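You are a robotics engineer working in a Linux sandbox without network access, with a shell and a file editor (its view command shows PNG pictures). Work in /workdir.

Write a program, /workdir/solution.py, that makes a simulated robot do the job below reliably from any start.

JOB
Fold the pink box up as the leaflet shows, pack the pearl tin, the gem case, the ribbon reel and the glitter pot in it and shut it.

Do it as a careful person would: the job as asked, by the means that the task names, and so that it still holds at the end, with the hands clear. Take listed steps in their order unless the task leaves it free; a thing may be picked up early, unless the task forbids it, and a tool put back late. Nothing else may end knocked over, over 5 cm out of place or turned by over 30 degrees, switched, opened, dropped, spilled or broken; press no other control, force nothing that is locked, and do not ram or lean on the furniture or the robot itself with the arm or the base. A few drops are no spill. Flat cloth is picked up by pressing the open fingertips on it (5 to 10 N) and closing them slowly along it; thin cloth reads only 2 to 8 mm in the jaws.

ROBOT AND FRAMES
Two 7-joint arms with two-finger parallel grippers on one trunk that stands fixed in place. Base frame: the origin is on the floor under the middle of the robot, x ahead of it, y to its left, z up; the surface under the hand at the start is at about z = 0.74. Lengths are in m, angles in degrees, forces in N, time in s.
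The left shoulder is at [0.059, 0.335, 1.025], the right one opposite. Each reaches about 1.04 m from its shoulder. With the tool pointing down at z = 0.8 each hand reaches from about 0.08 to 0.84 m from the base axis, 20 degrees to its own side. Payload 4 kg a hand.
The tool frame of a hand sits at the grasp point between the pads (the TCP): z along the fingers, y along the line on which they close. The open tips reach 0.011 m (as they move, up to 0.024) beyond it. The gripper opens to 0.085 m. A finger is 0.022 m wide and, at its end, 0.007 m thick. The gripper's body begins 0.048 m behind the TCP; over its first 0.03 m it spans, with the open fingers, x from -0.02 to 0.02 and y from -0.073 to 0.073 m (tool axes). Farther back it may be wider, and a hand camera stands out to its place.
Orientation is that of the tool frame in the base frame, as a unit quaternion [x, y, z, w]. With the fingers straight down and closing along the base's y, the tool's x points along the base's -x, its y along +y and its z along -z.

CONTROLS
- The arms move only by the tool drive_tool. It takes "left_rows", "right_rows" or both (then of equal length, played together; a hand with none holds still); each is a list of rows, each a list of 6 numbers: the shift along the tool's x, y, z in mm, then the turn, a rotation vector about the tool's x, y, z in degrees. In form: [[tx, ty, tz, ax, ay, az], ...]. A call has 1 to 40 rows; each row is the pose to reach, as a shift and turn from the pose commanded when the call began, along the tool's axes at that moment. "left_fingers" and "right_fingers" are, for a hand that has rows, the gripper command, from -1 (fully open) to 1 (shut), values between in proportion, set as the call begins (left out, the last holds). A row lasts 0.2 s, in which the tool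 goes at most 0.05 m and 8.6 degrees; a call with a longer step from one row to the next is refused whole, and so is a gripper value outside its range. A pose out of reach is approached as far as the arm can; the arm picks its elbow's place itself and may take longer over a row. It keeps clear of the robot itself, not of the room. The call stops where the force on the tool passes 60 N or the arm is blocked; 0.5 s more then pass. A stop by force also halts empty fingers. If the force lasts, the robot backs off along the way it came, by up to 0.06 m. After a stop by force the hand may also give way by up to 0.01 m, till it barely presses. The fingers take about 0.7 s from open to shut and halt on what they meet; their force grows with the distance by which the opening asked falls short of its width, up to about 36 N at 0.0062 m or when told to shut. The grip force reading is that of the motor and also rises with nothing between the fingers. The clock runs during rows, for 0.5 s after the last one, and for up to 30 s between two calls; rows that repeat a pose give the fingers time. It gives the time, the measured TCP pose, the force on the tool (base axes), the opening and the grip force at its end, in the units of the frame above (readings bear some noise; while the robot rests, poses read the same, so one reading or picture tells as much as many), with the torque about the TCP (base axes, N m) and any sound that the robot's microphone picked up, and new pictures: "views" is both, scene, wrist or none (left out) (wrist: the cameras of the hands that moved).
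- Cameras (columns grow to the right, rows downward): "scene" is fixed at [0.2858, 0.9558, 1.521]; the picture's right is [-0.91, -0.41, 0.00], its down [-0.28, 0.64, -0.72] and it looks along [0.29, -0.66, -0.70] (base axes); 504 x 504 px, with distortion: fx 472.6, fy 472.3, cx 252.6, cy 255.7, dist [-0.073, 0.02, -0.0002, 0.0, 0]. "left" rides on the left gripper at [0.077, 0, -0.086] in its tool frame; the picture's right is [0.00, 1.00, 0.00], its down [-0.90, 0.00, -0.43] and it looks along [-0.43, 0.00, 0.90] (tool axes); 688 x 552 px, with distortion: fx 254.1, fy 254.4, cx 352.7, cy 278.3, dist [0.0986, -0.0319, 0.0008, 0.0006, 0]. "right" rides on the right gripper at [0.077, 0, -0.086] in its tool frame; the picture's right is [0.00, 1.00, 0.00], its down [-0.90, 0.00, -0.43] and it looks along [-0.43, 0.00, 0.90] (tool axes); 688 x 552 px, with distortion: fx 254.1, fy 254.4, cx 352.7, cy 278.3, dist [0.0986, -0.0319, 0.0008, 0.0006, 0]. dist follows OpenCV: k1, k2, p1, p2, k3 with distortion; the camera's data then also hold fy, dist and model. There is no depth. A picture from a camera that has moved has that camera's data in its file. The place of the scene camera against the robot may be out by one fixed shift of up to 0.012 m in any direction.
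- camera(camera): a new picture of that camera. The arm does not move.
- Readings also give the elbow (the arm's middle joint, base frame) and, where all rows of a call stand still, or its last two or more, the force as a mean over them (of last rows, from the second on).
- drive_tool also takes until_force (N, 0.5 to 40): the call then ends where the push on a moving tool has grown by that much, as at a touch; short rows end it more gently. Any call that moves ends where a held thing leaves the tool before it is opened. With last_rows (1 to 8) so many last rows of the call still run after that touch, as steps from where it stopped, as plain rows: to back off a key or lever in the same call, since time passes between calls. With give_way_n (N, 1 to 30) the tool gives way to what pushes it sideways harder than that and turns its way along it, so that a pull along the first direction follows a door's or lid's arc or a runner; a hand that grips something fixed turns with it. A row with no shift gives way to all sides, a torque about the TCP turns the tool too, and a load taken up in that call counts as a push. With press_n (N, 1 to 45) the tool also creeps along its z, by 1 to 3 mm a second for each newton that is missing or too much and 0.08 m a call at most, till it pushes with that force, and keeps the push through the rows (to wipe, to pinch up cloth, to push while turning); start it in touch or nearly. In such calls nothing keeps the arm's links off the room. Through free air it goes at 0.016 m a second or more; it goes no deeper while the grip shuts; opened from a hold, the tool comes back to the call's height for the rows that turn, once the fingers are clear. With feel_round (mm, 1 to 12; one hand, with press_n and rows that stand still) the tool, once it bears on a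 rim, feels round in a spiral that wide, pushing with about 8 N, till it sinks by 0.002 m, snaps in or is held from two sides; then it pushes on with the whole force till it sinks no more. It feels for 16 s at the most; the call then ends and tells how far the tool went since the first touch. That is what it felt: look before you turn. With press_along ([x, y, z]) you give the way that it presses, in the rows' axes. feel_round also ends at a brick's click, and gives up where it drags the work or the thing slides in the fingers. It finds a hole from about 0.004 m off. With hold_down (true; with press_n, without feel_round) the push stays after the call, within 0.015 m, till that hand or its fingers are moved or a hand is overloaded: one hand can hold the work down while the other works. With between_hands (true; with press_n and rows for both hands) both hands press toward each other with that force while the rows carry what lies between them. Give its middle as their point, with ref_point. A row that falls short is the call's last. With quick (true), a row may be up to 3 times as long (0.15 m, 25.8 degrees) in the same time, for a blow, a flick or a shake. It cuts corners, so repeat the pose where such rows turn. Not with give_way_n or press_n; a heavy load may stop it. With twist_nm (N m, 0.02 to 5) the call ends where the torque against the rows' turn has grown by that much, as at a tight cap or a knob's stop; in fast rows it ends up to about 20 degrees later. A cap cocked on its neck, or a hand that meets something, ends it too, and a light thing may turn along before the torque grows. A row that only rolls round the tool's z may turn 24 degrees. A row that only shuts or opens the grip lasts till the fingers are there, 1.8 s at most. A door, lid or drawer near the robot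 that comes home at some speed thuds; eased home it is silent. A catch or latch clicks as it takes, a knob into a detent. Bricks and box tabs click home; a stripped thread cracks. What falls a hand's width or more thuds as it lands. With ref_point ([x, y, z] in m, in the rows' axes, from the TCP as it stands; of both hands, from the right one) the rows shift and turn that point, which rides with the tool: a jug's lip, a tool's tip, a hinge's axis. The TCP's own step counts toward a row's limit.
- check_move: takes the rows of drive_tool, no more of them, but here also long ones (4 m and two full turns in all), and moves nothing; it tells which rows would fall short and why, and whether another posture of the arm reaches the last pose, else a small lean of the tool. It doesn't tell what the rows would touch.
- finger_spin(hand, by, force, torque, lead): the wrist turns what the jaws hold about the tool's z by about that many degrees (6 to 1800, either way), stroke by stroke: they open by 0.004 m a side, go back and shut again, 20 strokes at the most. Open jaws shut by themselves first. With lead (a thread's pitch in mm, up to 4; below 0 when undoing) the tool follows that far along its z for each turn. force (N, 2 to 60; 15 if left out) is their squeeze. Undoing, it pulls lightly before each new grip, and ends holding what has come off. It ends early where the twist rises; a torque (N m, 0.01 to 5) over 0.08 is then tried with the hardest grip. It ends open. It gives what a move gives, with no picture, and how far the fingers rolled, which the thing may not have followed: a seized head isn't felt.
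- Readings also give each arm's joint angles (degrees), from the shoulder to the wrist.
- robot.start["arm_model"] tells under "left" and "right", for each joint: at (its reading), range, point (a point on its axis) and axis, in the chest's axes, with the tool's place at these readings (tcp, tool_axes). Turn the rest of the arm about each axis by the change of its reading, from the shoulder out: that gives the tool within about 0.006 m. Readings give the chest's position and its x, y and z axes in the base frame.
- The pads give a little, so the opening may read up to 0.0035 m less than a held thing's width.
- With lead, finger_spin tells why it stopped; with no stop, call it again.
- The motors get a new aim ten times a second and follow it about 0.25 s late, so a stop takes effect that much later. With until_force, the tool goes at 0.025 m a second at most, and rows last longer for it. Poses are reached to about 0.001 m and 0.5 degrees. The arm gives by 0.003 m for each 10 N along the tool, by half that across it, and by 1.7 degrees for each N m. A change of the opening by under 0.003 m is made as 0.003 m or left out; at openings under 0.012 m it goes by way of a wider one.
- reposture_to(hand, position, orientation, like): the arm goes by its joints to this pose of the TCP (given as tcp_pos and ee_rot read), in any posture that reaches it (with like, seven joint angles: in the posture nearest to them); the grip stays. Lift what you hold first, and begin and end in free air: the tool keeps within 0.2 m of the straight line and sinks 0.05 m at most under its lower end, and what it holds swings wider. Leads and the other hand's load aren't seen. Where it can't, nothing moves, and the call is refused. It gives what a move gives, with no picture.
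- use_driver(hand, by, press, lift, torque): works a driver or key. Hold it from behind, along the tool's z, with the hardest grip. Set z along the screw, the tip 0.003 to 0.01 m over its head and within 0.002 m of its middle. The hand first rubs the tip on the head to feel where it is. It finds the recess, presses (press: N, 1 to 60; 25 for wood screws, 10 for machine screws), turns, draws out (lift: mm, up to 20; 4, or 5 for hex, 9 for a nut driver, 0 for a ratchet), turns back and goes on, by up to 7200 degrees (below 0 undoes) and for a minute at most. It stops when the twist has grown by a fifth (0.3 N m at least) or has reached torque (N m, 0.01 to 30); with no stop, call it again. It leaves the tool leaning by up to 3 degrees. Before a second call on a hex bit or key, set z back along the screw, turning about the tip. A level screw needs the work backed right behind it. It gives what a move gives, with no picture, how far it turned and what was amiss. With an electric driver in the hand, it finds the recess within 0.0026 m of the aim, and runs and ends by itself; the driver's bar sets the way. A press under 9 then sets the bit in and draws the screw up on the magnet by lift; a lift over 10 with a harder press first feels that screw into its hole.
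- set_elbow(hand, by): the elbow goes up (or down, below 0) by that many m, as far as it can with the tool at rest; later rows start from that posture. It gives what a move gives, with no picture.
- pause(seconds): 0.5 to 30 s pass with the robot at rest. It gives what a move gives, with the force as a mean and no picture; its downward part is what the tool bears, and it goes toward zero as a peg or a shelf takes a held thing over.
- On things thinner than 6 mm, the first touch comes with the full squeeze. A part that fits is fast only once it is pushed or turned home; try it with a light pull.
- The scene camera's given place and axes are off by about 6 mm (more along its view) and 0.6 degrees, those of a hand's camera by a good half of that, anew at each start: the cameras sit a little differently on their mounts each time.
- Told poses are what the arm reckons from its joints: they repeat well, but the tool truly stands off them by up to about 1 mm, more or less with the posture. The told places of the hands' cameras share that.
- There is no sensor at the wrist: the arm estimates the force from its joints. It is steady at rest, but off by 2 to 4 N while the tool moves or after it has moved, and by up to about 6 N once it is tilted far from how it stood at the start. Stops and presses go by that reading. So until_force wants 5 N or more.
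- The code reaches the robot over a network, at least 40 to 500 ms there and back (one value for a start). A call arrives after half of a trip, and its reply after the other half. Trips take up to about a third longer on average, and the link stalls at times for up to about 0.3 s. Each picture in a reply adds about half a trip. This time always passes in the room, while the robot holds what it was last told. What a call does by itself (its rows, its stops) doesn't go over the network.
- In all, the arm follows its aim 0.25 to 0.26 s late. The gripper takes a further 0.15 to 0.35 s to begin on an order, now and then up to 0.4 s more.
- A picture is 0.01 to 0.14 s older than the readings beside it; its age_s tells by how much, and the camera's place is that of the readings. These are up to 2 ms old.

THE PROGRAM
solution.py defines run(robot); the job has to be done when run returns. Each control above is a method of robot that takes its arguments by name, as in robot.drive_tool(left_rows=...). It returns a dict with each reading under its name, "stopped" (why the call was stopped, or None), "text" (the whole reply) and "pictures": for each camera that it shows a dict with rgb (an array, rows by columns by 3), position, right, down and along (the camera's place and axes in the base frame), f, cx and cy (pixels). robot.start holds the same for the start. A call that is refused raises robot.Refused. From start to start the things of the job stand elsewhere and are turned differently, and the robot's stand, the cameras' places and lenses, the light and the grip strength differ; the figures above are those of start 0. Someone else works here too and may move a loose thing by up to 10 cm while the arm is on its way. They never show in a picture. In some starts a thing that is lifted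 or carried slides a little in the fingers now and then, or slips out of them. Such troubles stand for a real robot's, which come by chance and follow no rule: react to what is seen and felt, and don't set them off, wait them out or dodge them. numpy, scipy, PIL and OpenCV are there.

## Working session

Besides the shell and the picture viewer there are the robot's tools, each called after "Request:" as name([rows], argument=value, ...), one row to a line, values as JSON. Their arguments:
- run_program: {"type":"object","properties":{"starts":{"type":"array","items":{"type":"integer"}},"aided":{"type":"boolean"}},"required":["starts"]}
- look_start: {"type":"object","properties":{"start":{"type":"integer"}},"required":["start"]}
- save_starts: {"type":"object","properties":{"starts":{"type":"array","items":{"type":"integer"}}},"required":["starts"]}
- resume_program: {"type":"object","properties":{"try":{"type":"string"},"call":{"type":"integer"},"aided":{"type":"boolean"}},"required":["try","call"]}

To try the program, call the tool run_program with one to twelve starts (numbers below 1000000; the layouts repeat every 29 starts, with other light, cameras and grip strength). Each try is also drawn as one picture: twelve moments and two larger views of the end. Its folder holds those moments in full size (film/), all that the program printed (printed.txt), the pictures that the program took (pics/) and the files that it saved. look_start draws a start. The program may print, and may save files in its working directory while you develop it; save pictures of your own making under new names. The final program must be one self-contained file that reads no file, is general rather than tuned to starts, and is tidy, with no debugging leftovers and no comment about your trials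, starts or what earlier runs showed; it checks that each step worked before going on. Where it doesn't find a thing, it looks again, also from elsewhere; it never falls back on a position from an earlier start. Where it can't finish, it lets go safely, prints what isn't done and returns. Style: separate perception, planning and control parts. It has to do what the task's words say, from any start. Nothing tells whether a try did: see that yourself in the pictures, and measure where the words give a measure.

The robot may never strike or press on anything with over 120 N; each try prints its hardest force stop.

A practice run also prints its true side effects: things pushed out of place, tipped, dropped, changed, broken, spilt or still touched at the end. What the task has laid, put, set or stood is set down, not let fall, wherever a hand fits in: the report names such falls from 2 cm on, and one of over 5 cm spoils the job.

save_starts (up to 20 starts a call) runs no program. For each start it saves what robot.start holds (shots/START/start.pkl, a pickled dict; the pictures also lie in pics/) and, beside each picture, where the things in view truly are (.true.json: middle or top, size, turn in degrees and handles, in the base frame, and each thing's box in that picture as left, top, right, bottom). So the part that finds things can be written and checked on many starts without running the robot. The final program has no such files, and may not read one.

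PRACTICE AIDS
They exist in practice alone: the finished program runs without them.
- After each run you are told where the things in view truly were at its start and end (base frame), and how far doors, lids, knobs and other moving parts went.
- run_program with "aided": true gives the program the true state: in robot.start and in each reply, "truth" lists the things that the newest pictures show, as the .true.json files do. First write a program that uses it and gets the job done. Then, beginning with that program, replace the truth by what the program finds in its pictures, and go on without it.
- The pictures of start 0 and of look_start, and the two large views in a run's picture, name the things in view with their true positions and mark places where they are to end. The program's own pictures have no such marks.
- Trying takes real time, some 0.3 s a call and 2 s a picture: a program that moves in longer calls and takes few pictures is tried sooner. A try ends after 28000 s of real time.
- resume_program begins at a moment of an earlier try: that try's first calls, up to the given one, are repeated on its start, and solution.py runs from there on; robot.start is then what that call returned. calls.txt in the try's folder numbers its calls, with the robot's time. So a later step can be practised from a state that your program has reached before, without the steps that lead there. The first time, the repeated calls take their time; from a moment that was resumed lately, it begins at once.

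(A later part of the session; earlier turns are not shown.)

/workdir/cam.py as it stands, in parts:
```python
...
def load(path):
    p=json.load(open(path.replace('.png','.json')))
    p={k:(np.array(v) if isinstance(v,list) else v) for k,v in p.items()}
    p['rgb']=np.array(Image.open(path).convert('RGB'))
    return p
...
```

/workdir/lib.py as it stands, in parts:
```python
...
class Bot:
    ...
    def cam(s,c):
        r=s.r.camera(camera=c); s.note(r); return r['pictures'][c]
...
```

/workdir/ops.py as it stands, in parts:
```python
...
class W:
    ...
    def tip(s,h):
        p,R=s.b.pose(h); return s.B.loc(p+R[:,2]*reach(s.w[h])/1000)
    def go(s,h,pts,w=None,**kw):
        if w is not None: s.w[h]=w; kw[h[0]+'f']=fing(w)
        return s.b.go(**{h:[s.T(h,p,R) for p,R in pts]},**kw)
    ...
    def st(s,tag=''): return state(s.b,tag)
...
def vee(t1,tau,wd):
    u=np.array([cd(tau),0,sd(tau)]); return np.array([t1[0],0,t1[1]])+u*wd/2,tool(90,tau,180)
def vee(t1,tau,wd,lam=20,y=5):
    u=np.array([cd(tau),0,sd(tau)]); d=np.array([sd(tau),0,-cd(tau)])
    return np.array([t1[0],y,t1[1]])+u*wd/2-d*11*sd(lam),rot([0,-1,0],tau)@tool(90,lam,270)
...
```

```bash
cd /workdir; cat ops.py; cat solution.py; cat cam.py; cat arm.py
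```

```text
from lib import *
from model import tool,reach,touch,near,hand,gap
OTHER={'left':'right','right':'left'}
def fing(w): return 1-2*w/85
class W:
    def __init__(s,robot,B=None):
        s.b=Bot(robot); s.r=robot; s.B=B or truebox(s.b); s.w={h:round(s.b.last[h+'_grip_width']*1000) for h in OTHER}
    def retrue(s):
        T={t['name']:t for t in s.b.last['truth']}
        x=T['pink box']; deg=x['yaw']+90
        ax=[np.array(T[n]['axis'])*k for n,k in(('pink box left side',1),('pink box right side',-1)) if n in T]
        if ax: deg=(deg+np.degrees(np.arctan2(ax[0][1],ax[0][0])))/2
        s.B=Box(x['centre'],deg)
    def T(s,h,xyz,R,w=None):
        R=s.B.R@R; return s.B.P(*xyz)-R[:,2]*reach(s.w[h] if w is None else w)/1000,R
    def tip(s,h):
        p,R=s.b.pose(h); return s.B.loc(p+R[:,2]*reach(s.w[h])/1000)
    def go(s,h,pts,w=None,**kw):
        if w is not None: s.w[h]=w; kw[h[0]+'f']=fing(w)
        return s.b.go(**{h:[s.T(h,p,R) for p,R in pts]},**kw)
    def up(s,h,z=130,**kw):
        p,R=s.b.cmd[h]; q=p.copy(); q[2]=max(p[2],.74+z/1000+.024); s.b.go(**{h:(q,R)},**kw)
    def hold(s,h,xy,R,w=0,n=35,z=4.5):
        s.go(h,[((*xy,90),R),((*xy,z+3),R)],w=w)
        s.b.go(**{h:[s.b.cmd[h]]*4},press_n=n,press_along=list(s.b.cmd[h][1].T@[0,0,-1]),hold_down=True)
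    def release(s,h,z=110):
        s.b.sync(h); p,R=s.b.cmd[h]
        s.b.go(**{h:(p+[0,0,.04],R)},step=.02); s.b.sync(h); s.up(h,z)
    def wait(s,t):
        while t>0: s.b.note(s.r.pause(seconds=min(t,30))); t-=30
    def st(s,tag=''): return state(s.b,tag)
    def F(s,h): return s.B.R.T@np.array(s.b.last[h+'_ft_force'])
def spin(w):
    w.b.go(left=[(np.array([.45,.3,1.0]),tool(a)) for a in(180,270,360)],right=[(np.array([.45,-.15,1.0]),tool(a)) for a in(180,90,0)],lf=1,rf=1)
    w.w={'left':0,'right':0}
def side(w,s,top=135,dwell=30):
    P='left' if s>0 else 'right'; H=OTHER[P]; N='LS' if s>0 else 'RS'
    R0=tool(0)
    w.go(P,[((0,s*160,110),R0)])
    w.hold(H,(0,-s*35),tool(0,17,-s*90))
    w.go(P,[((0,s*148,15),R0),((0,s*146,-.6),R0)],step=.03)
    def arc(a,d=10): return (0,s*(86.5+(48.5-d)*cd(a)+5),-.6+(48.5-d*.6)*sd(a)),R0
    w.go(P,[arc(0)],step=.004); w.st('edge')
    w.go(P,[arc(a) for a in range(4,53,4)]); w.st('lift')
    w.go(P,[((0,s*150,38),R0),((0,s*150,10),tool(0,10,s*90))],step=.02); w.st('free')
    R=tool(0,20,s*90)
    path=[((0,s*130,10),R)]+[(touch({N:a},N,(0,s*122),R),R) for a in list(range(60,top,10))+[top]]
    w.go(P,path,step=.02); w.st('over')
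    w.wait(dwell); w.st('dwelt')
    w.go(P,path[::-1][1:-1]+[((0,s*140,30),R),((0,s*150,110),R0)],step=.02); w.st('free')
    w.release(H)

from model import frames,slide
def angles(w):
    return {v:t['now'] for t in w.b.last['truth'] for k,v in SHORT.items() if t['name']=='pink box '+k}
def earpath(s,e,sa,R,top,r=40,z=7):
    """e=-1 front, +1 back"""
    S='LS' if s>0 else 'RS'; N=S[0]+('F' if e<0 else 'B')+'E'; out=[]
    for a in list(range(0,top,15))+[top]:
        A={S:sa,N:a}; Rp,tp=frames(A)[N]
        p=Rp@np.array([e*(68.2+r),s*92,0])+tp; p[2]=z
        n=-Rp[:,2]; nh=unit(n*[1,1,0])
        out.append(slide(A,N,p,nh,R))
    return out
def ear(w,s,e,top=165,dwell=10,sa=None):
    P='left' if s>0 else 'right'; H=OTHER[P]
    sa=sa or angles(w)['LS' if s>0 else 'RS']
    R=tool(0,0,-s*90)
    path=earpath(s,e,sa,R,top)
    print(np.round(path[0]),np.round(path[-1]))
    st=path[0]+[0,s*8,0]
    w.go(P,[((st[0],st[1],110),R)])
    w.hold(H,(-e*35,-s*35),tool(0,17,-s*90),n=25)
    w.go(P,[(st,R)]+[(p,R) for p in path],step=.02); w.st('over')
    w.wait(dwell)
    w.go(P,[(p,R) for p in path[::-1][1:5]]+[(path[-6]+[0,0,100],R)],step=.02); w.st('free')
    w.release(H)
def shove(w,h,c,deg,at=(0,0),n=10):
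    R=tool(0)
    w.hold(h,at,R,w=70,n=n,z=3)
    B2=Box(c,deg); p0,R0=w.b.cmd[h]
    D=B2.R@w.B.R.T
    w.b.go(**{h:(B2.o+D@(p0-w.B.o),D@R0)},step=.015,turn=5,press_n=n,press_along=[0,0,1])
    w.st('shoved'); w.release(h); w.retrue(); w.go(h,[(w.tip(h),R)],w=0)
def chainpt(A,r,R,w=0):
    return touch(A,'IW',(-126.2-r,0),R,w)
def corner(A,r):
    Rp,tp=frames(A)['IW']; return Rp@np.array([-126.2-r,0,-1.5])+tp
def front(w):
    P='right'; R0=tool(180)
    w.go(P,[((-192,0,15),R0),((-190,0,-.6),R0)],step=.03)
    def arc(a): 
        r=np.interp(a,[0,10,20,50,70],[92,93,94.5,94.5,93])
        return (-71.5-r*cd(a)-11,0,-.6+(r)*sd(a)),R0
    w.go(P,[((-172,0,-.6),R0)],step=.005); dx=w.tip(P)[0]+182.5; print('edge',dx,w.F(P)); w.B.o=w.B.P(dx,0,0)
    w.go(P,[arc(0)]+[arc(a) for a in list(range(2,21,3))+list(range(25,61,5))],step=.01); w.st('lift')
    w.go(P,[((-160,0,72),R0),((-195,0,45),R0),((-190,0,20),R0)],step=.02); w.st('free')
    S=[(18,8,6),(26,16,11),(28,32,12),(30,48,12)]
    pts=[]
    for a in S:
        c=corner(dict(zip(('FW','WT','IW'),a)),45.3); pts.append(c+[-11+3,0,-14])
    print(np.round(pts))
    w.go(P,[(p,R0) for p in pts],step=.008); w.st('curl')
    for a in [(45,70,12),(70,78,12),(88,80,10)]:
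        c=corner(dict(zip(('FW','WT','IW'),a)),32)+[-11+2,0,-1]
        w.go(P,[(c,R0)],step=.008); w.st(str(np.round(c)))
    for pts in ([(-32,52)],[(-21,48)],[(-21,38)],[(-29,24)],[(-41,16)],[(-52,14)],[(-58,14)]):
        w.go(P,[((x,0,z),R0) for x,z in pts],step=.008); w.st(str(pts[-1])); print(w.b.last['text'][-300:] if 'click' in w.b.last['text'] else '',end='')
        if np.linalg.norm(w.F(P))>22: break
    w.go(P,[((-30,0,30),R0),((-30,0,100),R0)],step=.02); w.st('free')
def CH(a): return dict(zip(('FW','WT','IW'),a))
def gripped(a,r=15,y=18,lam=25):
    Rp,tp=frames(CH(a))['IW']; tip=Rp@np.array([-126.2-r,y,0])+tp
    return tip,Rp@rot([0,0,1],lam)@frame([1,0,0],[0,1,0])
def rep(w,tag,P='right'):
    A=angles(w); Rp,tp=frames(A)['IW']; e=Rp@np.array([-171.5,0,-1.5])+tp; t=w.tip(P); F=w.F(P)
    print(f"{tag} {A.get('FW',0):.1f} {A.get('WT',0):.1f} {A.get('IW',0):.1f} slip {t[2]-e[2]:.1f} x {t[0]:.1f} F {F[0]:.1f} {F[2]:.1f}")
def f1(w):
    P='right'; R0=tool(180)
    w.go(P,[((-192,0,15),R0),((-190,0,-.6),R0)],step=.03)
    def arc(a,r): return (-71.5-r*cd(a)-11,0,-.6+(r)*sd(a)),R0
    w.go(P,[((-173,0,-.6),R0)],step=.005); dx=w.tip(P)[0]+182.5; print('edge',dx,w.F(P)); w.B.o=w.B.P(dx,0,0)
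    w.go(P,[arc(a,93) for a in(4,9,14,19)],step=.01); rep(w,'lift')
    w.go(P,[arc(12,94),arc(5,96),((-186,0,6),R0),((-190,0,5),R0),((-190,0,-.6),R0)],step=.01); rep(w,'free')
    w.go(P,[arc(0,93)]*2); rep(w,'in')
    for a in range(15,61,15):
        w.go(P,[arc(b,94) for b in(a-10,a-5,a)],step=.01); rep(w,'lift')
    w.go(P,[((-156,0,70),R0),((-186,0,40),R0),((-206,0,40),R0)],step=.015); rep(w,'free')
    w.go(P,[((-210,0,80),tool(90))])
def f2(w):
    P='right'
    c,R=gripped((45,0,0)); back=-R[:,2]*13
    w.go(P,[(c+back+[-40,0,10],R),(c+back+[-35,0,-6],R),(c+back+[-10,0,-6],R),(c+back,R)],w=85,step=.02); w.st('scoop')
    w.w[P]=0; w.b.go(right=[w.b.cmd[P]]*2,rf=1); w.st('grip'); print(w.b.last['right_grip_width'])
    w.go(P,[gripped(a) for a in((45,0,0),(35,10,20),(20,18,55),(6,22,97))],step=.01,turn=6); w.st('fold')
    w.go(P,[gripped(a) for a in((25,15,65),(50,10,50))],step=.01,turn=6); w.st('back')
    c,R=gripped((50,10,50))
    w.b.go(right=[w.b.cmd[P]]*2,rf=fing(40)); w.w[P]=40
    w.go(P,[(c-R[:,2]*55,R)],step=.02); w.st('free')
def vee(t1,tau,wd):
    u=np.array([cd(tau),0,sd(tau)]); return np.array([t1[0],0,t1[1]])+u*wd/2,tool(90,tau,180)
def vee(t1,tau,wd,lam=20,y=5):
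    u=np.array([cd(tau),0,sd(tau)]); d=np.array([sd(tau),0,-cd(tau)])
    return np.array([t1[0],y,t1[1]])+u*wd/2-d*11*sd(lam),rot([0,-1,0],tau)@tool(90,lam,270)
def f3(w):
    P='right'; wd=36; tau=48
    u=np.array([cd(tau),0,sd(tau)])
    path=[vee((corner(CH((a,2,60)),24)-u*wd)[[0,2]],tau,wd) for a in(20,35,50,65,78)]
    w.go(P,[vee((-170,110),20,wd),vee((-187,27),tau,wd)],w=wd,step=.03)
    w.go(P,path,step=.01); w.st('up')
    for x,z,tau in((-51,70,46),(-46.5,61,35),(-45.5,52,32),(-45.5,44,32),(-46,36,28),(-49,27,18),(-55,20,8),(-62,16,0)):
        w.go(P,[vee((x-wd*cd(tau),z-wd*sd(tau)),tau,wd)],step=.008,turn=6); w.st(str((x,z)))
        if np.linalg.norm(w.F(P))>25: return
    w.go(P,[vee((-68.2,12),0,0)]*3,w=0); w.st('pinch'); print(w.b.last['text'][:100],w.b.last['right_grip_width'],[k for k in w.b.last if 'sound' in k])
    w.go(P,[vee((-68.2,14),0,0)]*2+[vee((-68.2,100),0,0)],w=40); w.st('free')
import sys; sys.path.insert(0,'/workdir')
from ops import *
def run(robot):
    w=W(robot); w.retrue()
    f3(w); w.b.cam('right')
import numpy as np, cv2, json, pickle
from PIL import Image
def load(path):
    p=json.load(open(path.replace('.png','.json')))
    p={k:(np.array(v) if isinstance(v,list) else v) for k,v in p.items()}
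    p['rgb']=np.array(Image.open(path).convert('RGB'))
    return p
def K(p): return np.array([[p['f'],0,p['cx']],[0,p.get('fy',p['f']),p['cy']],[0,0,1.]])
def Rm(p): return np.array([p['right'],p['down'],p['along']],float)
def proj(p,X):
    X=np.asarray(X,float); sh=X.shape[:-1]
    c=(X.reshape(-1,3)-p['position'])@Rm(p).T
    x=c[:,0]/c[:,2]; y=c[:,1]/c[:,2]
    k1,k2,p1,p2,k3=p['dist']; r=x*x+y*y; g=1+k1*r+k2*r*r+k3*r**3
    xd=x*g+2*p1*x*y+p2*(r+2*x*x); yd=y*g+p1*(r+2*y*y)+2*p2*x*y
    u=np.stack([p['f']*xd+p['cx'],p['fy']*yd+p['cy']],-1)
    u[(c[:,2]<=0)|(r>3.2)]=-1000
    return u.reshape(sh+(2,))
def ray(p,uv):
    uv=np.asarray(uv,float).reshape(-1,1,2)
    n=cv2.undistortPoints(uv,K(p),np.asarray(p['dist'],float)).reshape(-1,2)
    return np.c_[n,np.ones(len(n))]@Rm(p)
def onz(p,uv,z):
    d=ray(p,uv); t=(z-p['position'][2])/d[:,2]
    return p['position']+d*t[:,None]
def plane(p,o,ex,ey,xr,yr,res):
    xs=np.arange(xr[0],xr[1],res); ys=np.arange(yr[0],yr[1],res)
    X=np.asarray(o)+xs[None,:,None]*np.asarray(ex)+ys[:,None,None]*np.asarray(ey)
    u=proj(p,X).astype(np.float32)
    return cv2.remap(p['rgb'],u[...,0],u[...,1],cv2.INTER_CUBIC)
import numpy as np
from lib import *
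from model import tool,reach
SH={'left':np.array([.059,.335,1.025]),'right':np.array([.059,-.335,1.025])}
def chain(h,p,R,sw=0):
    S=SH[h]; Wr=p-R[:,2]*.3095; d=Wr-S; L=np.linalg.norm(d); u=d/L
    a,b=.4208,.3143
    if L>a+b: return None
    x=(a*a-b*b+L*L)/(2*L); up=unit(np.array([0,0,1.])-u*u[2]); up=rot(u,sw*(-1 if h=='left' else 1))@up
    E=S+u*x+up*np.sqrt(a*a-x*x)
    q4=np.degrees(np.arccos(unit(E-S)@unit(Wr-E))); q6=np.degrees(np.arccos(unit(Wr-E)@R[:,2]))
    return np.array([S,E,Wr,p-R[:,2]*.14]),q4,q6
def segs(c): return np.vstack([np.linspace(c[i],c[i+1],25) for i in range(3)])
def armgap(pl,pr,sw=0):
    a=chain('left',*pl,sw); b=chain('right',*pr,sw)
    if a is None or b is None: return None
    D=np.linalg.norm(segs(a[0])[:,None]-segs(b[0]),axis=2)
    return dict(fore=round(D[:60,:60].min()*1000),all=round(D.min()*1000),ql=(round(a[1]),round(a[2])),qr=(round(b[1]),round(b[2])))
def TT(B,xyz,R,w=0):
    R=B.R@R; return B.P(*xyz)-R[:,2]*reach(w)/1000,R
if __name__=='__main__':
    B=Box((.46,.18),-5); H=TT(B,(35,0,5),tool(0,20,0),60)
    for x,y,z,l in((-45,0,60,0),(10,0,60,10),(-5,0,20,0),(-10,-40,60,0)):
        print(armgap(H,TT(B,(x,y,z),tool(180,l,180))))
    for hp,hl,ha in(((45,15),25,45),((45,15),25,60),((45,25),20,60),((45,0),25,90)):
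        H=TT(B,(*hp,5),tool(0,hl,ha),0)
        print(hp,hl,ha,armgap(H,TT(B,(-20,-10,50),tool(180,0,180))),armgap(H,TT(B,(-20,-10,50),tool(180,10,270))))
```

```bash
cd /workdir; ls runs | tail -8; cat runs/030_start9/printed.txt; ls runs/030_start9 runs/030_start9/pics runs/030_start9/film; ls tmp | head -50; cat shots/9/pics/*scene*.true.json | head -150
```

```text
023_start9
024_start9
025_start9
026_start9
027_start9
028_start9
029_start9
030_start9
## up FW=69 LS=81 RS=79 WT=4 IW=65 LFE=90 RFE=94 LBE=-1 ([0.463, 0.178], -5.0, 0) F [-1  3 35] [-4  1  4]
## (-51, 70) FW=86 LS=81 RS=79 WT=3 IW=56 LFE=90 RFE=94 LBE=-1 ([0.463, 0.178], -5.0, 0) F [-1  3 35] [-4  3  1]
## (-46.5, 61) FW=90 LS=81 RS=79 WT=4 IW=66 LFE=90 RFE=94 LBE=-1 ([0.464, 0.178], -5.0, 0) F [-1  3 35] [-1  0  4]
## (-45.5, 52) FW=92 LS=80 RS=78 WT=6 IW=78 LFE=100 RFE=98 LBE=-1 ([0.464, 0.178], -5.0, 0) F [-1  3 35] [-1  1  7]
## (-45.5, 44) FW=92 LS=80 RS=79 WT=8 IW=82 LFE=104 RFE=101 LBE=-1 ([0.464, 0.178], -5.0, 0) F [-1  3 34] [-4  0 14]
STOPPED stopped in row 1 (right hand): the held thing left the tool; the commanded pose is now the measured one
## (-46, 36) FW=92 LS=80 RS=80 WT=10 IW=84 LFE=104 RFE=102 LBE=-1 ([0.464, 0.178], -5.0, 0) F [ 0  3 34] [-7 -2 24]
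t=320.7 right p=[0.3921 0.1856 0.8086] err=[ 3.   4.3 23.1] aerr=2.4 F=[-3.6, -4.3, 32.1] w=0.0395 q=[ 46  46 -25 100  76  26 -38]
## (-49, 27) FW=92 LS=81 RS=80 WT=12 IW=85 LFE=104 RFE=102 LBE=-1 ([0.464, 0.178], -5.0, 0) F [ 0  3 33] [-4 -4 32]
runs/030_start9:
calls.txt
film
film.png
pics
printed.txt
solution.py

runs/030_start9/film:
00_305s.png
01_305s.png
02_305s.png
03_321s.png
04_321s.png
05_321s.png
06_321s.png
07_321s.png
08_321s.png
09_321s.png
10_321s.png
11_321s.png

runs/030_start9/pics:
109_right.json
109_right.png
a.png
b.png
sc.png
{"time_s": 0.0, "things": [{"name": "pink box", "centre": [0.382, 0.194, 0.741], "size": [0.173, 0.143, 0.003], "yaw": -94.0, "tilt": 0, "foot_top_z": [0.74, 0.743], "box": [277, 269, 351, 323]}, {"name": "pearl tin", "centre": [0.371, -0.152, 0.754], "size": [0.05, 0.05, 0.02], "yaw": 153.0, "tilt": 0, "foot_top_z": [0.744, 0.764], "box": [339, 223, 355, 235]}, {"name": "pink box inside", "top": [0.383, 0.194, 0.743], "size": [0.146, 0.106], "yaw": -94.0}, {"name": "gem case", "centre": [0.296, -0.114, 0.754], "size": [0.056, 0.04, 0.02], "yaw": 153.0, "tilt": 0, "foot_top_z": [0.744, 0.764], "box": [356, 232, 380, 248]}, {"name": "ribbon reel", "centre": [0.409, -0.078, 0.754], "size": [0.05, 0.05, 0.02], "yaw": 153.0, "tilt": 0, "foot_top_z": [0.744, 0.764], "box": [321, 231, 338, 245]}, {"name": "glitter pot", "centre": [0.335, -0.039, 0.754], "size": [0.042, 0.042, 0.02], "yaw": 153.0, "tilt": 0, "foot_top_z": [0.744, 0.764], "box": [344, 243, 359, 256]}, {"name": "pink box back wall", "centre": [0.477, 0.187, 0.741], "moves": "turns", "axis": [-0.07, -1.0, 0.0], "pivot": [0.453, 0.189, 0.741], "now": -0.0, "shut_open": [90.0, 0.0], "box": [259, 265, 302, 306]}, {"name": "pink box left back ear", "centre": [0.484, 0.298,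 0.741], "handles": [[0.504, 0.287, 0.741]], "moves": "turns", "axis": [-0.07, -1.0, 0.0], "pivot": [0.457, 0.3, 0.741], "now": 0.0, "shut_open": [90.0, 0.0], "box": [253, 301, 278, 317]}, {"name": "pink box lid", "centre": [0.567, 0.181, 0.741], "moves": "turns", "axis": [-0.07, -1.0, 0.0], "pivot": [0.501, 0.186, 0.741], "now": 0.0, "shut_open": [90.0, 0.0], "box": [215, 254, 285, 300]}, {"name": "pink box left lid wing", "centre": [0.577, 0.281, 0.741], "handles": [[0.589, 0.294, 0.741]], "moves": "turns", "axis": [1.0, -0.07, 0.0], "pivot": [0.573, 0.263, 0.741], "now": 0.0, "shut_open": [90.0, 0.0], "box": [215, 285, 259, 303]}, {"name": "pink box left side", "centre": [0.389, 0.304, 0.741], "moves": "turns", "axis": [1.0, -0.07, 0.0], "pivot": [0.387, 0.28, 0.741], "now": 0.0, "shut_open": [90.0, 0.0], "box": [270, 306, 331, 336]}, {"name": "pink box right back ear", "centre": [0.469, 0.077, 0.741], "handles": [[0.49, 0.08, 0.741]], "moves": "turns", "axis": [-0.07, -1.0, 0.0], "pivot": [0.442, 0.078, 0.741], "now": 0.0, "shut_open": [90.0, 0.0], "box": [285, 258, 308, 269]}, {"name": "pink box right lid wing", "centre": [0.564, 0.081, 0.741], "handles": [[0.574, 0.066, 0.741]], "moves": "turns", "axis": [-1.0, 0.07, 0.0], "pivot": [0.562, 0.099, 0.741], "now": 0.0, "shut_open": [90.0, 0.0], "box": [247, 250, 284, 265]}, {"name": "pink box lid flap", "centre": [0.653, 0.175, 0.741], "handles": [[0.666, 0.174, 0.741]], "moves": "turns", "axis": [-0.07, -1.0, 0.0], "pivot": [0.634, 0.177, 0.741], "now": 0.0, "shut_open": [90.0, 0.0], "box": [207, 254, 242, 284]}, {"name": "pink box right side", "centre": [0.374, 0.083, 0.741], "moves": "turns", "axis": [-1.0, 0.07, 0.0], "pivot": [0.376, 0.107, 0.741], "now": 0.0, "shut_open": [90.0, 0.0], "box": [303, 261, 355, 283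]}, {"name": "supplies tray", "centre": [0.353, -0.096, 0.745], "size": [0.18, 0.18, 0.01], "yaw": 153.0, "tilt": 0, "foot_top_z": [0.74, 0.75], "box": [309, 221, 388, 265]}]}
```

View /workdir/runs/030_start9/film.png

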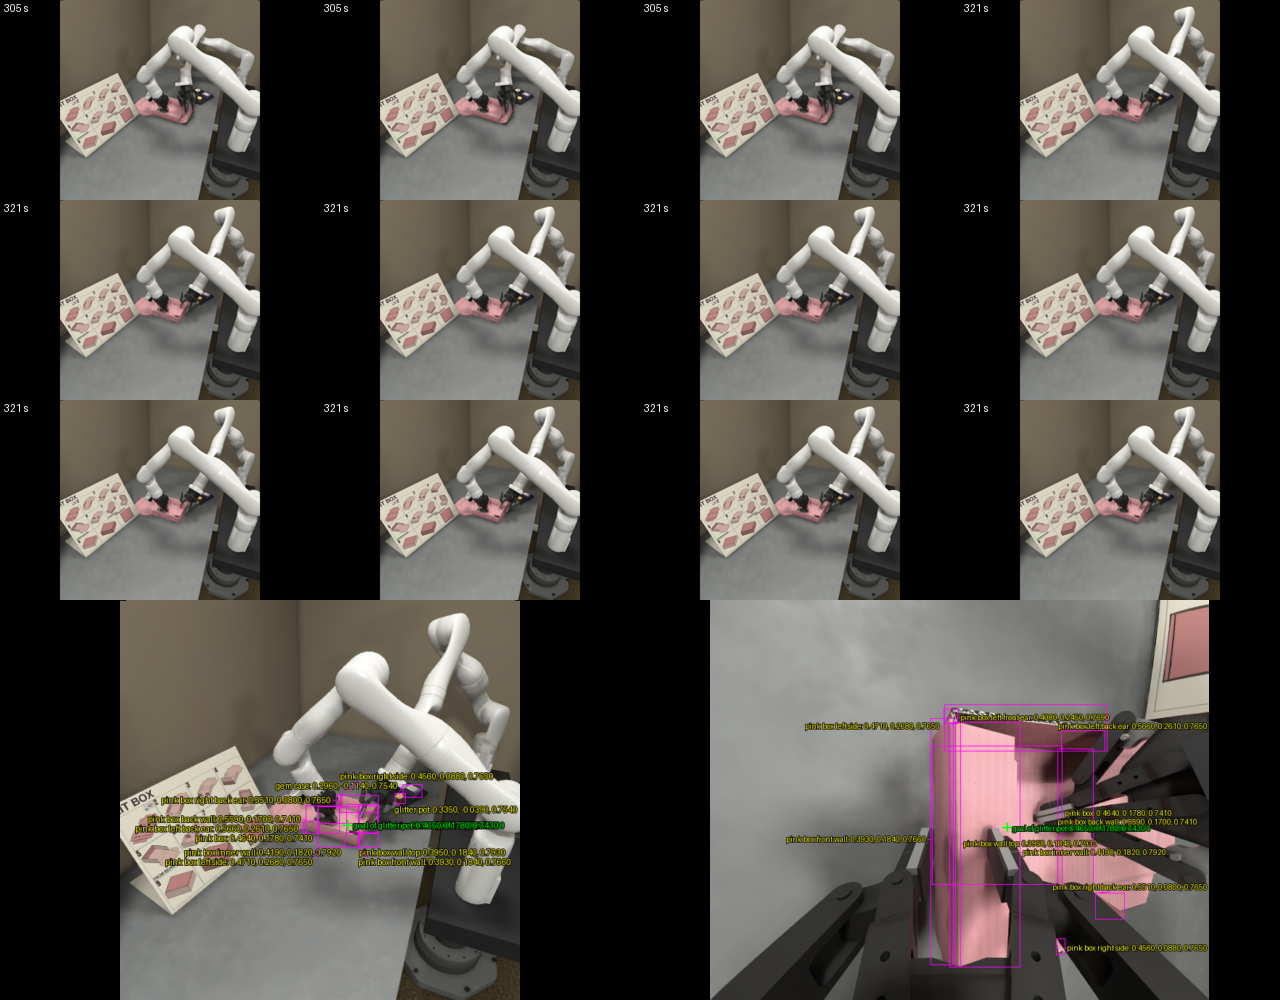

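View /workdir/start0/pics/000_left.png

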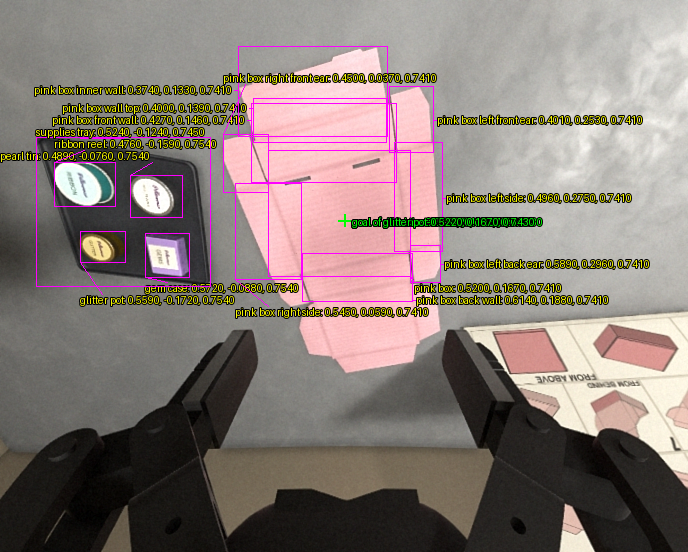

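```bash
cd /workdir; python - <<'E'
s=open('ops.py').read()
s=s.replace("for x,z,tau in((-51,70,46),(-46.5,61,35),(-45.5,52,32),(-45.5,44,32),(-46,36,28),(-49,27,18),(-55,20,8),(-62,16,0)):","for x,z,tau in((-54,68,46),(-53,60,38),(-53,52,35),(-53,44,32),(-54,36,28),(-57,28,18),(-61,22,8),(-64,17,0)):")
open('ops.py','w').write(s)
E
```

```text
(no output)
```

Request:
resume_program(try="027_start9", call=75, aided=true)

```text
start 9: the program ran to its end; ended at 328 s after 14 calls; force stops 0; side effects: kit box is still touched; picture: runs/031_start9/film.png
truly, at the start (base frame, m): pink box middle [0.382, 0.194, 0.741], turned -94.0 degrees; pearl tin middle [0.371, -0.152, 0.754], turned 153.0 degrees; pink box inside top [0.383, 0.194, 0.743], turned -94.0 degrees; gem case middle [0.296, -0.114, 0.754], turned 153.0 degrees; ribbon reel middle [0.409, -0.078, 0.754], turned 153.0 degrees; glitter pot middle [0.335, -0.039, 0.754], turned 153.0 degrees; pink box back wall middle [0.477, 0.187, 0.741], turned to -0.0 degrees (shut 90.0, open 0.0); pink box left back ear middle [0.484, 0.298, 0.741], turned to 0.0 degrees (shut 90.0, open 0.0); pink box lid middle [0.567, 0.181, 0.741], turned to 0.0 degrees (shut 90.0, open 0.0); pink box left lid wing middle [0.577, 0.281, 0.741], turned to 0.0 degrees (shut 90.0, open 0.0); pink box left side middle [0.389, 0.304, 0.741], turned to 0.0 degrees (shut 90.0, open 0.0); pink box right back ear middle [0.469, 0.077, 0.741], turned to 0.0 degrees (shut 90.0, open 0.0); pink box right lid wing middle [0.564, 0.081, 0.741], turned to 0.0 degrees (shut 90.0, open 0.0); pink box lid flap middle [0.653, 0.175, 0.741], turned to 0.0 degrees (shut 90.0, open 0.0); pink box right side middle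 [0.374, 0.083, 0.741], turned to 0.0 degrees (shut 90.0, open 0.0); supplies tray middle [0.353, -0.096, 0.745], turned 153.0 degrees
truly, at the end (base frame, m): pink box middle [0.463, 0.178, 0.741], turned -95.0 degrees; pearl tin middle [0.371, -0.152, 0.754], turned 153.0 degrees; pink box inside top [0.465, 0.178, 0.743], turned -95.0 degrees; gem case middle [0.296, -0.114, 0.754], turned 153.0 degrees; ribbon reel middle [0.409, -0.078, 0.754], turned 153.0 degrees; glitter pot middle [0.335, -0.039, 0.754], turned 153.0 degrees; pink box back wall middle [0.559, 0.17, 0.741], turned to 0.4 degrees (shut 90.0, open 0.0); pink box inner wall middle [0.379, 0.185, 0.8], turned to 69.8 degrees (shut 90.0, open 0.0); pink box left back ear middle [0.566, 0.261, 0.765], turned to -1.2 degrees (shut 90.0, open 0.0); pink box wall top middle [0.361, 0.187, 0.782], turned to 22.7 degrees (shut 90.0, open 0.0); pink box left side middle [0.471, 0.268, 0.765], turned to 80.8 degrees (shut 90.0, open 0.0); pink box front wall middle [0.377, 0.185, 0.76], turned to 51.3 degrees (shut 90.0, open 0.0); pink box right front ear middle [0.389, 0.122, 0.771], turned to 87.6 degrees (shut 90.0, open 0.0); pink box left front ear middle [0.399, 0.245, 0.77], turned to 87.6 degrees (shut 90.0, open 0.0); pink box right back ear middle [0.551, 0.079, 0.765], turned to 0.0 degrees (shut 90.0, open 0.0); pink box right side middle [0.456, 0.087, 0.765], turned to 78.8 degrees (shut 90.0, open 0.0)
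truly, parts that move: pink box back wall turns from 90 (shut) to 0 (open) degrees: -0 at the start, -0 to 0.4 on the way, 0.4 at the end; pink box left back ear turns from 90 (shut) to 0 (open) degrees: 0 at the start, -1.2 to 0 on the way, -1.2 at the end; pink box lid turns from 90 (shut) to 0 (open) degrees: 0 at the start, -0.4 to 0 on the way, -0.4 at the end; pink box left lid wing turns from 90 (shut) to 0 (open) degrees: 0 at the start, 0 to 0 on the way, 0 at the end; pink box left side turns from 90 (shut) to 0 (open) degrees: 0 at the start, 0 to 87.1 on the way, 80.8 at the end; pink box right back ear turns from 90 (shut) to 0 (open) degrees: 0 at the start, 0 to 0 on the way, 0 at the end; pink box right lid wing turns from 90 (shut) to 0 (open) degrees: 0 at the start, 0 to 0 on the way, 0 at the end; pink box lid flap turns from 90 (shut) to 0 (open) degrees: 0 at the start, 0 to 0 on the way, 0 at the end
## up FW=69 LS=81 RS=79 WT=4 IW=65 LFE=90 RFE=94 LBE=-1 ([0.463, 0.178], -5.0, 0) F [-1  3 35] [-6 -1  5]
## (-54, 68) FW=84 LS=81 RS=79 WT=3 IW=60 LFE=90 RFE=94 LBE=-1 ([0.463, 0.178], -5.0, 0) F [-1  3 35] [-3  1  3]
## (-53, 60) FW=85 LS=81 RS=79 WT=4 IW=72 LFE=90 RFE=94 LBE=-1 ([0.464, 0.178], -5.0, 0) F [-1  3 35] [-4  1  6]
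## (-53, 52) FW=86 LS=81 RS=79 WT=6 IW=84 LFE=90 RFE=94 LBE=-1 ([0.464, 0.178], -5.0, 0) F [-1  3 35] [-1  1  7]
## (-53, 44) FW=89 LS=81 RS=80 WT=7 IW=89 LFE=90 RFE=98 LBE=-1 ([0.464, 0.178], -5.0, 0) F [-1  3 35] [ 0  0 13]
STOPPED stopped in row 1 (right hand): the held thing left the tool; the commanded pose is now the measured one
## (-54, 36) FW=92 LS=81 RS=80 WT=7 IW=90 LFE=98 RFE=97 LBE=-1 ([0.464, 0.178], -5.0, 0) F [-1  3 35] [ 2  1 19]
## (-57, 28) FW=90 LS=84 RS=84 WT=15 IW=119 LFE=90 RFE=90 LBE=-1 ([0.463, 0.178], -5.0, 0) F [-1  3 35] [ 2  5 10]
## (-61, 22) FW=90 LS=85 RS=85 WT=21 IW=120 LFE=90 RFE=90 LBE=-1 ([0.463, 0.178], -5.0, 0) F [-1  3 34] [ 5  0 16]
## (-64, 17) FW=90 LS=86 RS=86 WT=32 IW=119 LFE=90 RFE=90 LBE=-1 ([0.463, 0.178], -5.0, 0) F [-1  3 35] [ 8  1 14]
## pinch FW=90 LS=87 RS=87 WT=42 IW=126 LFE=90 RFE=90 LBE=-1 ([0.463, 0.178], -5.0, 0) F [-1  3 35] [ 3 -2  0]
time: 324.7
left_tcp_pos: [0.5152, 0.1935, 0.7672]
left_ee_rot: [0.972, -0.044, -0.165, 0.164]
left_ 0.0164 []
## free FW=51 LS=81 RS=79 WT=23 IW=70 LFE=88 RFE=88 LBE=-1 ([0.463, 0.178], -5.0, 0) F [-1  3 35] [ 0 -1 -2]
```

```bash
cd /workdir; python - <<'E'
s=open('ops.py').read()
i=s.index("    w.go(P,[vee((-68.2,12),0,0)]*3,w=0)")
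s=s[:i]+'''    def info(t):
        w.st(t); L=w.b.last; print(L['right_grip_width'],L['right_grasp_force'],np.round(w.tip(P),1),[l for l in L['text'].split(chr(10)) if 'click' in l or 'sound' in l or 'hear' in l])
    w.go(P,[vee((-68.2,20),0,0)]*6,w=0); info('pinch')
    for z in (14,8,2):
        w.go(P,[vee((-68.2,z),0,0)],step=.003); info(z)
    w.b.cam('right')
    w.go(P,[vee((-68.2,6),0,0)]*4,w=24); info('open')
    w.go(P,[vee((-68.2,20),0,0)]*2,w=24); info('up')
    w.go(P,[vee((-68.2,20),0,0)]*6,w=0); info('pinch')
    for z in (14,8,2):
        w.go(P,[vee((-68.2,z),0,0)],step=.003); info(z)
    w.go(P,[vee((-68.2,6),0,0)]*4+[vee((-68.2,100),0,0)],w=40); info('free')
'''
open('ops.py','w').write(s)
E
```

```text
(no output)
```

Request:
resume_program(try="027_start9", call=75, aided=true)

```text
start 9: the program ran to its end; ended at 342 s after 24 calls; force stops 0; side effects: kit box is still touched; picture: runs/032_start9/film.png
truly, at the start (base frame, m): pink box middle [0.382, 0.194, 0.741], turned -94.0 degrees; pearl tin middle [0.371, -0.152, 0.754], turned 153.0 degrees; pink box inside top [0.383, 0.194, 0.743], turned -94.0 degrees; gem case middle [0.296, -0.114, 0.754], turned 153.0 degrees; ribbon reel middle [0.409, -0.078, 0.754], turned 153.0 degrees; glitter pot middle [0.335, -0.039, 0.754], turned 153.0 degrees; pink box back wall middle [0.477, 0.187, 0.741], turned to -0.0 degrees (shut 90.0, open 0.0); pink box left back ear middle [0.484, 0.298, 0.741], turned to 0.0 degrees (shut 90.0, open 0.0); pink box lid middle [0.567, 0.181, 0.741], turned to 0.0 degrees (shut 90.0, open 0.0); pink box left lid wing middle [0.577, 0.281, 0.741], turned to 0.0 degrees (shut 90.0, open 0.0); pink box left side middle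 [0.389, 0.304, 0.741], turned to 0.0 degrees (shut 90.0, open 0.0); pink box right back ear middle [0.469, 0.077, 0.741], turned to 0.0 degrees (shut 90.0, open 0.0); pink box right lid wing middle [0.564, 0.081, 0.741], turned to 0.0 degrees (shut 90.0, open 0.0); pink box lid flap middle [0.653, 0.175, 0.741], turned to 0.0 degrees (shut 90.0, open 0.0); pink box right side middle [0.374, 0.083, 0.741], turned to 0.0 degrees (shut 90.0, open 0.0); supplies tray middle [0.353, -0.096, 0.745], turned 153.0 degrees
truly, at the end (base frame, m): pink box middle [0.463, 0.178, 0.741], turned -95.0 degrees; pearl tin middle [0.371, -0.152, 0.754], turned 153.0 degrees; pink box inside top [0.465, 0.178, 0.743], turned -95.0 degrees; gem case middle [0.296, -0.114, 0.754], turned 153.0 degrees; ribbon reel middle [0.409, -0.078, 0.754], turned 153.0 degrees; glitter pot middle [0.335, -0.039, 0.754], turned 153.0 degrees; pink box back wall middle [0.559, 0.17, 0.742], turned to 0.5 degrees (shut 90.0, open 0.0); pink box inner wall middle [0.383, 0.185, 0.796], turned to 71.4 degrees (shut 90.0, open 0.0); pink box left back ear middle [0.566, 0.261, 0.765], turned to -1.2 degrees (shut 90.0, open 0.0); pink box wall top middle [0.362, 0.187, 0.783], turned to 32.5 degrees (shut 90.0, open 0.0); pink box left side middle [0.471, 0.268, 0.765], turned to 80.8 degrees (shut 90.0, open 0.0); pink box front wall middle [0.377, 0.186, 0.761], turned to 51.9 degrees (shut 90.0, open 0.0); pink box right front ear middle [0.389, 0.122, 0.771], turned to 87.5 degrees (shut 90.0, open 0.0); pink box left front ear middle [0.4, 0.246, 0.77], turned to 87.6 degrees (shut 90.0, open 0.0); pink box right back ear middle [0.55, 0.079, 0.765], turned to 0.0 degrees (shut 90.0, open 0.0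); pink box right side middle [0.456, 0.087, 0.765], turned to 78.8 degrees (shut 90.0, open 0.0)
truly, parts that move: pink box back wall turns from 90 (shut) to 0 (open) degrees: -0 at the start, -0 to 0.5 on the way, 0.5 at the end; pink box left back ear turns from 90 (shut) to 0 (open) degrees: 0 at the start, -1.2 to 0 on the way, -1.2 at the end; pink box lid turns from 90 (shut) to 0 (open) degrees: 0 at the start, -0.4 to 0 on the way, -0.4 at the end; pink box left lid wing turns from 90 (shut) to 0 (open) degrees: 0 at the start, 0 to 0 on the way, 0 at the end; pink box left side turns from 90 (shut) to 0 (open) degrees: 0 at the start, 0 to 87.9 on the way, 80.8 at the end; pink box right back ear turns from 90 (shut) to 0 (open) degrees: 0 at the start, 0 to 0 on the way, 0 at the end; pink box right lid wing turns from 90 (shut) to 0 (open) degrees: 0 at the start, 0 to 0 on the way, 0 at the end; pink box lid flap turns from 90 (shut) to 0 (open) degrees: 0 at the start, 0 to 0 on the way, 0 at the end
-1  3 35] [-5  2  1]
## (-53, 60) FW=84 LS=81 RS=79 WT=4 IW=72 LFE=90 RFE=94 LBE=-1 ([0.464, 0.178], -5.0, 0) F [-1  3 35] [-2  0  6]
## (-53, 52) FW=85 LS=81 RS=79 WT=6 IW=83 LFE=90 RFE=94 LBE=-1 ([0.464, 0.178], -5.0, 0) F [-1  3 35] [0 2 8]
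## (-53, 44) FW=88 LS=81 RS=79 WT=7 IW=89 LFE=90 RFE=98 LBE=-1 ([0.464, 0.178], -5.0, 0) F [-1  3 35] [-1  1 11]
STOPPED stopped in row 1 (right hand): the held thing left the tool; the commanded pose is now the measured one
## (-54, 36) FW=92 LS=81 RS=80 WT=7 IW=90 LFE=98 RFE=97 LBE=-1 ([0.464, 0.178], -5.0, 0) F [-1  3 34] [ 1  0 20]
## (-57, 28) FW=90 LS=85 RS=84 WT=15 IW=120 LFE=90 RFE=90 LBE=-1 ([0.463, 0.178], -5.0, 0) F [-1  4 35] [ 1  1 12]
## (-61, 22) FW=90 LS=85 RS=85 WT=21 IW=120 LFE=90 RFE=90 LBE=-1 ([0.463, 0.178], -5.0, 0) F [-1  4 35] [ 6  0 17]
## (-64, 17) FW=90 LS=86 RS=86 WT=34 IW=121 LFE=90 RFE=90 LBE=-1 ([0.463, 0.178], -5.0, 0) F [-1  3 35] [ 7  1 11]
## pinch FW=91 LS=87 RS=87 WT=49 IW=125 LFE=90 RFE=90 LBE=-1 ([0.463, 0.178], -5.0, 0) F [-1  3 35] [3 1 1]
0.0117 31.7 [-66.6   4.9  23.2] []
## 14 FW=91 LS=88 RS=88 WT=57 IW=122 LFE=90 RFE=90 LBE=-1 ([0.463, 0.178], -5.0, 0) F [-1  3 35] [ 0 -3  8]
0.0091 31.9 [-67.8   4.8  22.6] []
## 8 FW=91 LS=88 RS=88 WT=58 IW=121 LFE=90 RFE=90 LBE=-1 ([0.463, 0.178], -5.0, 0) F [-1  3 34] [-2 -6 17]
0.0091 31.5 [-67.8   4.8  22.4] []
## 2 FW=90 LS=88 RS=88 WT=59 IW=120 LFE=90 RFE=90 LBE=-1 ([0.463, 0.178], -5.0, 0) F [-1  3 34] [ -3 -10  28]
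0.0091 31.6 [-67.7   5.   22.4] []
## open FW=90 LS=88 RS=88 WT=52 IW=118 LFE=90 RFE=90 LBE=-1 ([0.463, 0.178], -5.0, 0) F [-1  3 35] [ 2 -1 -2]
0.0244 0.6 [-68.8   3.8   7.4] []
## up FW=90 LS=88 RS=88 WT=47 IW=119 LFE=90 RFE=90 LBE=-1 ([0.463, 0.178], -5.0, 0) F [-1  3 35] [ 3 -3 -3]
0.0244 1.5 [-68.5   4.2  21.3] []
## pinch FW=91 LS=88 RS=88 WT=58 IW=122 LFE=90 RFE=90 LBE=-1 ([0.463, 0.178], -5.0, 0) F [-1  3 35] [ 2  0 -1]
0.0091 31.5 [-67.8   4.7  21.9] []
## 14 FW=91 LS=88 RS=88 WT=58 IW=121 LFE=90 RFE=90 LBE=-1 ([0.463, 0.178], -5.0, 0) F [-1  3 35] [ 0 -5  7]
0.0091 31.6 [-67.8   4.7  21.9] []
## 8 FW=91 LS=88 RS=88 WT=59 IW=121 LFE=90 RFE=90 LBE=-1 ([0.463, 0.178], -5.0, 0) F [-1  3 34] [-2 -8 17]
0.0091 31.6 [-67.8   4.8  21.8] []
## 2 FW=90 LS=88 RS=88 WT=59 IW=120 LFE=90 RFE=90 LBE=-1 ([0.463, 0.178], -5.0, 0) F [-1  4 34] [-2 -9 26]
0.0091 31.5 [-67.7   4.8  21.7] []
## free FW=52 LS=81 RS=79 WT=32 IW=71 LFE=88 RFE=88 LBE=-1 ([0.463, 0.178], -5.0, 0) F [-1  3 35] [ 0 -1 -1]
0.04 0.0 [-68.6   4.6 100.9] []
```

```bash
cd /workdir; cat summ.py; python summ.py; ls shots/0 shots/0/pics; python - <<'E'
import pickle
s=pickle.load(open('/workdir/shots/0/start.pkl','rb'))
print(s.keys()); print(s['pictures']['scene'].keys())
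E
```

```text
import json,pickle,numpy as np
for s in range(29):
    d=pickle.load(open(f'shots/{s}/start.pkl','rb'))
    T={}
    for c in ('scene','left','right'):
        for t in json.load(open(f'shots/{s}/pics/000_{c}.true.json'))['things']: T[t['name']]=t
    b=T['pink box']
    its=[n for n in ('pearl tin','gem case','ribbon reel','glitter pot') if n in T]
    c=np.mean([T[n]['centre'] for n in its],0)
    print(s,b['centre'],b['size'][:2],'dir',b['yaw']+90,'tray',np.round(c[:2],3),T[its[0]]['yaw'],len(its), 'L',d['left_tcp_pos'],'R',d['right_tcp_pos'], np.round(d['pictures']['scene']['position'],2),[n for n in T if not n.startswith('pink') and n not in ('pearl tin','gem case','ribbon reel','glitter pot','supplies tray')])
0 [0.52, 0.167, 0.741] [0.173, 0.143] dir 13.0 tray [ 0.524 -0.124] -8.0 4 L [0.5128, 0.1796, 1.0357] R [0.5031, -0.2052, 0.9945] [0.29 0.96 1.52] []
1 [0.53, 0.141, 0.741] [0.173, 0.143] dir 78.0 tray [ 0.587 -0.188] 71.0 4 L [0.4997, 0.2132, 0.997] R [0.4874, -0.2402, 1.0044] [0.23 0.95 1.48] []
2 [0.565, 0.209, 0.742] [0.173, 0.143] dir -38.0 tray [ 0.523 -0.079] -68.0 4 L [0.4897, 0.2362, 1.0068] R [0.4412, -0.1303, 1.0641] [-0.11 -0.21  1.42] []
3 [0.473, 0.016, 0.741] [0.173, 0.143] dir 4.0 tray [ 0.444 -0.242] 172.0 4 L [0.3754, 0.0171, 1.0577] R [0.5012, -0.3774, 1.0387] [0.1  0.79 1.55] []
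4 [0.52, 0.155, 0.741] [0.173, 0.143] dir -32.0 tray [ 0.388 -0.125] -52.0 4 L [0.5142, 0.1755, 1.0411] R [0.4624, -0.286, 1.0591] [0.33 0.83 1.65] []
5 [0.474, 0.222, 0.741] [0.173, 0.143] dir -32.0 tray [ 0.381 -0.066] -56.0 4 L [0.4786, 0.2573, 1.0158] R [0.5109, -0.185, 1.0379] [0.04 0.87 1.49] []
6 [0.459, 0.12, 0.741] [0.173, 0.143] dir -9.0 tray [ 0.456 -0.157] 137.0 4 L [0.5315, 0.1117, 1.0055] R [0.5514, -0.2991, 0.9794] [0.18 0.79 1.54] []
7 [0.381, 0.155, 0.741] [0.173, 0.143] dir 12.0 tray [ 0.471 -0.166] 160.0 4 L [0.5271, 0.1326, 1.023] R [0.4688, -0.2747, 1.0426] [-0.17 -0.23  1.55] []
8 [0.498, 0.17, 0.741] [0.173, 0.143] dir 125.0 tray [ 0.484 -0.136] 0.0 4 L [0.5197, 0.1593, 1.0386] R [0.495, -0.2242, 1.0567] [0.21 0.81 1.4 ] []
9 [0.382, 0.194, 0.741] [0.173, 0.143] dir -4.0 tray [ 0.353 -0.096] 153.0 4 L [0.491, 0.2325, 1.006] R [0.5011, -0.2108, 1.0178] [0.22 1.05 1.44] []
10 [0.401, 0.259, 0.741] [0.173, 0.143] dir 9.0 tray [ 0.404 -0.051] -130.0 4 L [0.4704, 0.2723, 1.0387] R [0.538, -0.0791, 0.9754] [0.24 1.   1.6 ] []
11 [0.508, 0.093, 0.741] [0.173, 0.143] dir -30.0 tray [ 0.463 -0.193] 21.0 4 L [0.4487, 0.0998, 1.0456] R [0.4534, -0.2994, 1.0813] [0.11 0.93 1.42] []
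12 [0.414, 0.136, 0.741] [0.173, 0.143] dir -20.0 tray [ 0.467 -0.155] -117.0 4 L [0.5126, 0.1801, 1.0404] R [0.4577, -0.2944, 1.046] [-0.01 -0.44  1.5 ] []
13 [0.527, 0.104, 0.741] [0.173, 0.143] dir 24.0 tray [ 0.526 -0.196] -152.0 4 L [0.5198, 0.1603, 1.0343] R [0.4575, -0.2934, 1.0786] [0.23 0.85 1.55] []
14 [0.478, 0.159, 0.741] [0.173, 0.143] dir -2.0 tray [ 0.45  -0.086] -104.0 4 L [0.502, 0.2086, 1.0139] R [0.4207, -0.185, 1.0784] [0.3  0.92 1.61] []
15 [0.532, 0.23, 0.741] [0.173, 0.143] dir -16.0 tray [ 0.424 -0.078] -80.0 4 L [0.5192, 0.3519, 0.9988] R [0.5199, -0.1583, 0.9976] [0.26 0.8  1.71] []
16 [0.494, 0.212, 0.741] [0.173, 0.143] dir 120.0 tray [ 0.458 -0.138] 10.0 4 L [0.4936, 0.2272, 1.0528] R [0.4974, -0.219, 1.0514] [0.14 0.76 1.69] []
17 [0.4, 0.143, 0.741] [0.173, 0.143] dir 3.0 tray [ 0.354 -0.12 ] -89.0 4 L [0.4411, 0.128, 1.0662] R [0.5128, -0.1798, 1.0443] [-0.02 -0.23  1.67] []
18 [0.456, 0.265, 0.741] [0.173, 0.143] dir 51.0 tray [ 0.377 -0.015] -85.0 4 L [0.4997, 0.3255, 1.0165] R [0.4497, -0.0982, 1.0577] [0.25 1.14 1.56] []
19 [0.432, 0.195, 0.741] [0.173, 0.143] dir -30.0 tray [ 0.322 -0.122] 16.0 4 L [0.506, 0.1981, 1.0271] R [0.5207, -0.1549, 0.9811] [0.3  0.94 1.54] []
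20 [0.524, 0.235, 0.741] [0.173, 0.143] dir -46.0 tray [ 0.485 -0.116] 121.0 4 L [0.505, 0.2026, 0.9888] R [0.4377, -0.1414, 1.067] [0.26 0.99 1.43] []
21 [0.442, 0.052, 0.742] [0.173, 0.143] dir 118.0 tray [ 0.362 -0.204] -120.0 4 L [0.53, 0.1174, 1.001] R [0.4499, -0.3832, 1.0596] [0.13 0.82 1.41] []
22 [0.374, 0.134, 0.741] [0.173, 0.143] dir -12.0 tray [ 0.448 -0.24 ] 89.0 4 L [0.4443, 0.1182, 1.0366] R [0.4765, -0.2618, 1.0402] [0.25 0.92 1.54] []
23 [0.5, 0.104, 0.741] [0.173, 0.143] dir -20.0 tray [ 0.428 -0.193] 31.0 4 L [0.4459, 0.1114, 1.0643] R [0.4902, -0.235, 0.984] [-0.    0.89  1.44] []
24 [0.571, 0.126, 0.741] [0.173, 0.143] dir 130.0 tray [ 0.477 -0.215] -110.0 4 L [0.4349, 0.1488, 1.0561] R [0.5081, -0.2826, 1.0046] [0.05 1.28 2.19] []
25 [0.46, 0.168, 0.741] [0.173, 0.143] dir 143.0 tray [ 0.452 -0.172] -12.0 4 L [0.5069, 0.1951, 1.0] R [0.4689, -0.275, 1.076] [-0.03  0.85  1.41] []
26 [0.412, 0.062, 0.741] [0.173, 0.143] dir -13.0 tray [ 0.306 -0.198] -171.0 4 L [0.4562, 0.0562, 1.0074] R [0.4312, -0.3313, 1.0548] [-0.34  1.34  2.07] []
27 [0.419, 0.163, 0.741] [0.173, 0.143] dir -27.0 tray [ 0.436 -0.199] 165.0 4 L [0.4467, 0.1074, 1.0677] R [0.4842, -0.327, 0.9987] [0.13 0.78 1.57] []
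28 [0.489, 0.061, 0.741] [0.173, 0.143] dir -31.0 tray [ 0.348 -0.188] -170.0 4 L [0.4436, 0.1245, 1.0497] R [0.4942, -0.386, 1.0032] [-0.19  0.96  2.29] []
shots/0:
pics
start.pkl

shots/0/pics:
000_left.json
000_left.png
000_left.true.json
000_right.json
000_right.png
000_right.true.json
000_scene.json
000_scene.png
000_scene.true.json
dict_keys(['stopped', 'text', 'time', 'left_tcp_pos', 'left_ee_rot', 'left_ft_force', 'left_ft_torque', 'left_grip_width', 'left_grasp_force', 'left_joint angles', 'left_elbow', 'right_tcp_pos', 'right_ee_rot', 'right_ft_force', 'right_ft_torque', 'right_grip_width', 'right_grasp_force', 'right_joint angles', 'right_elbow', 'chest position', 'chest axes', 'pictures', 'arm_model'])
dict_keys(['position', 'right', 'down', 'along', 'f', 'cx', 'cy', 'fy', 'dist', 'model', 'age_s', 'rgb'])
```

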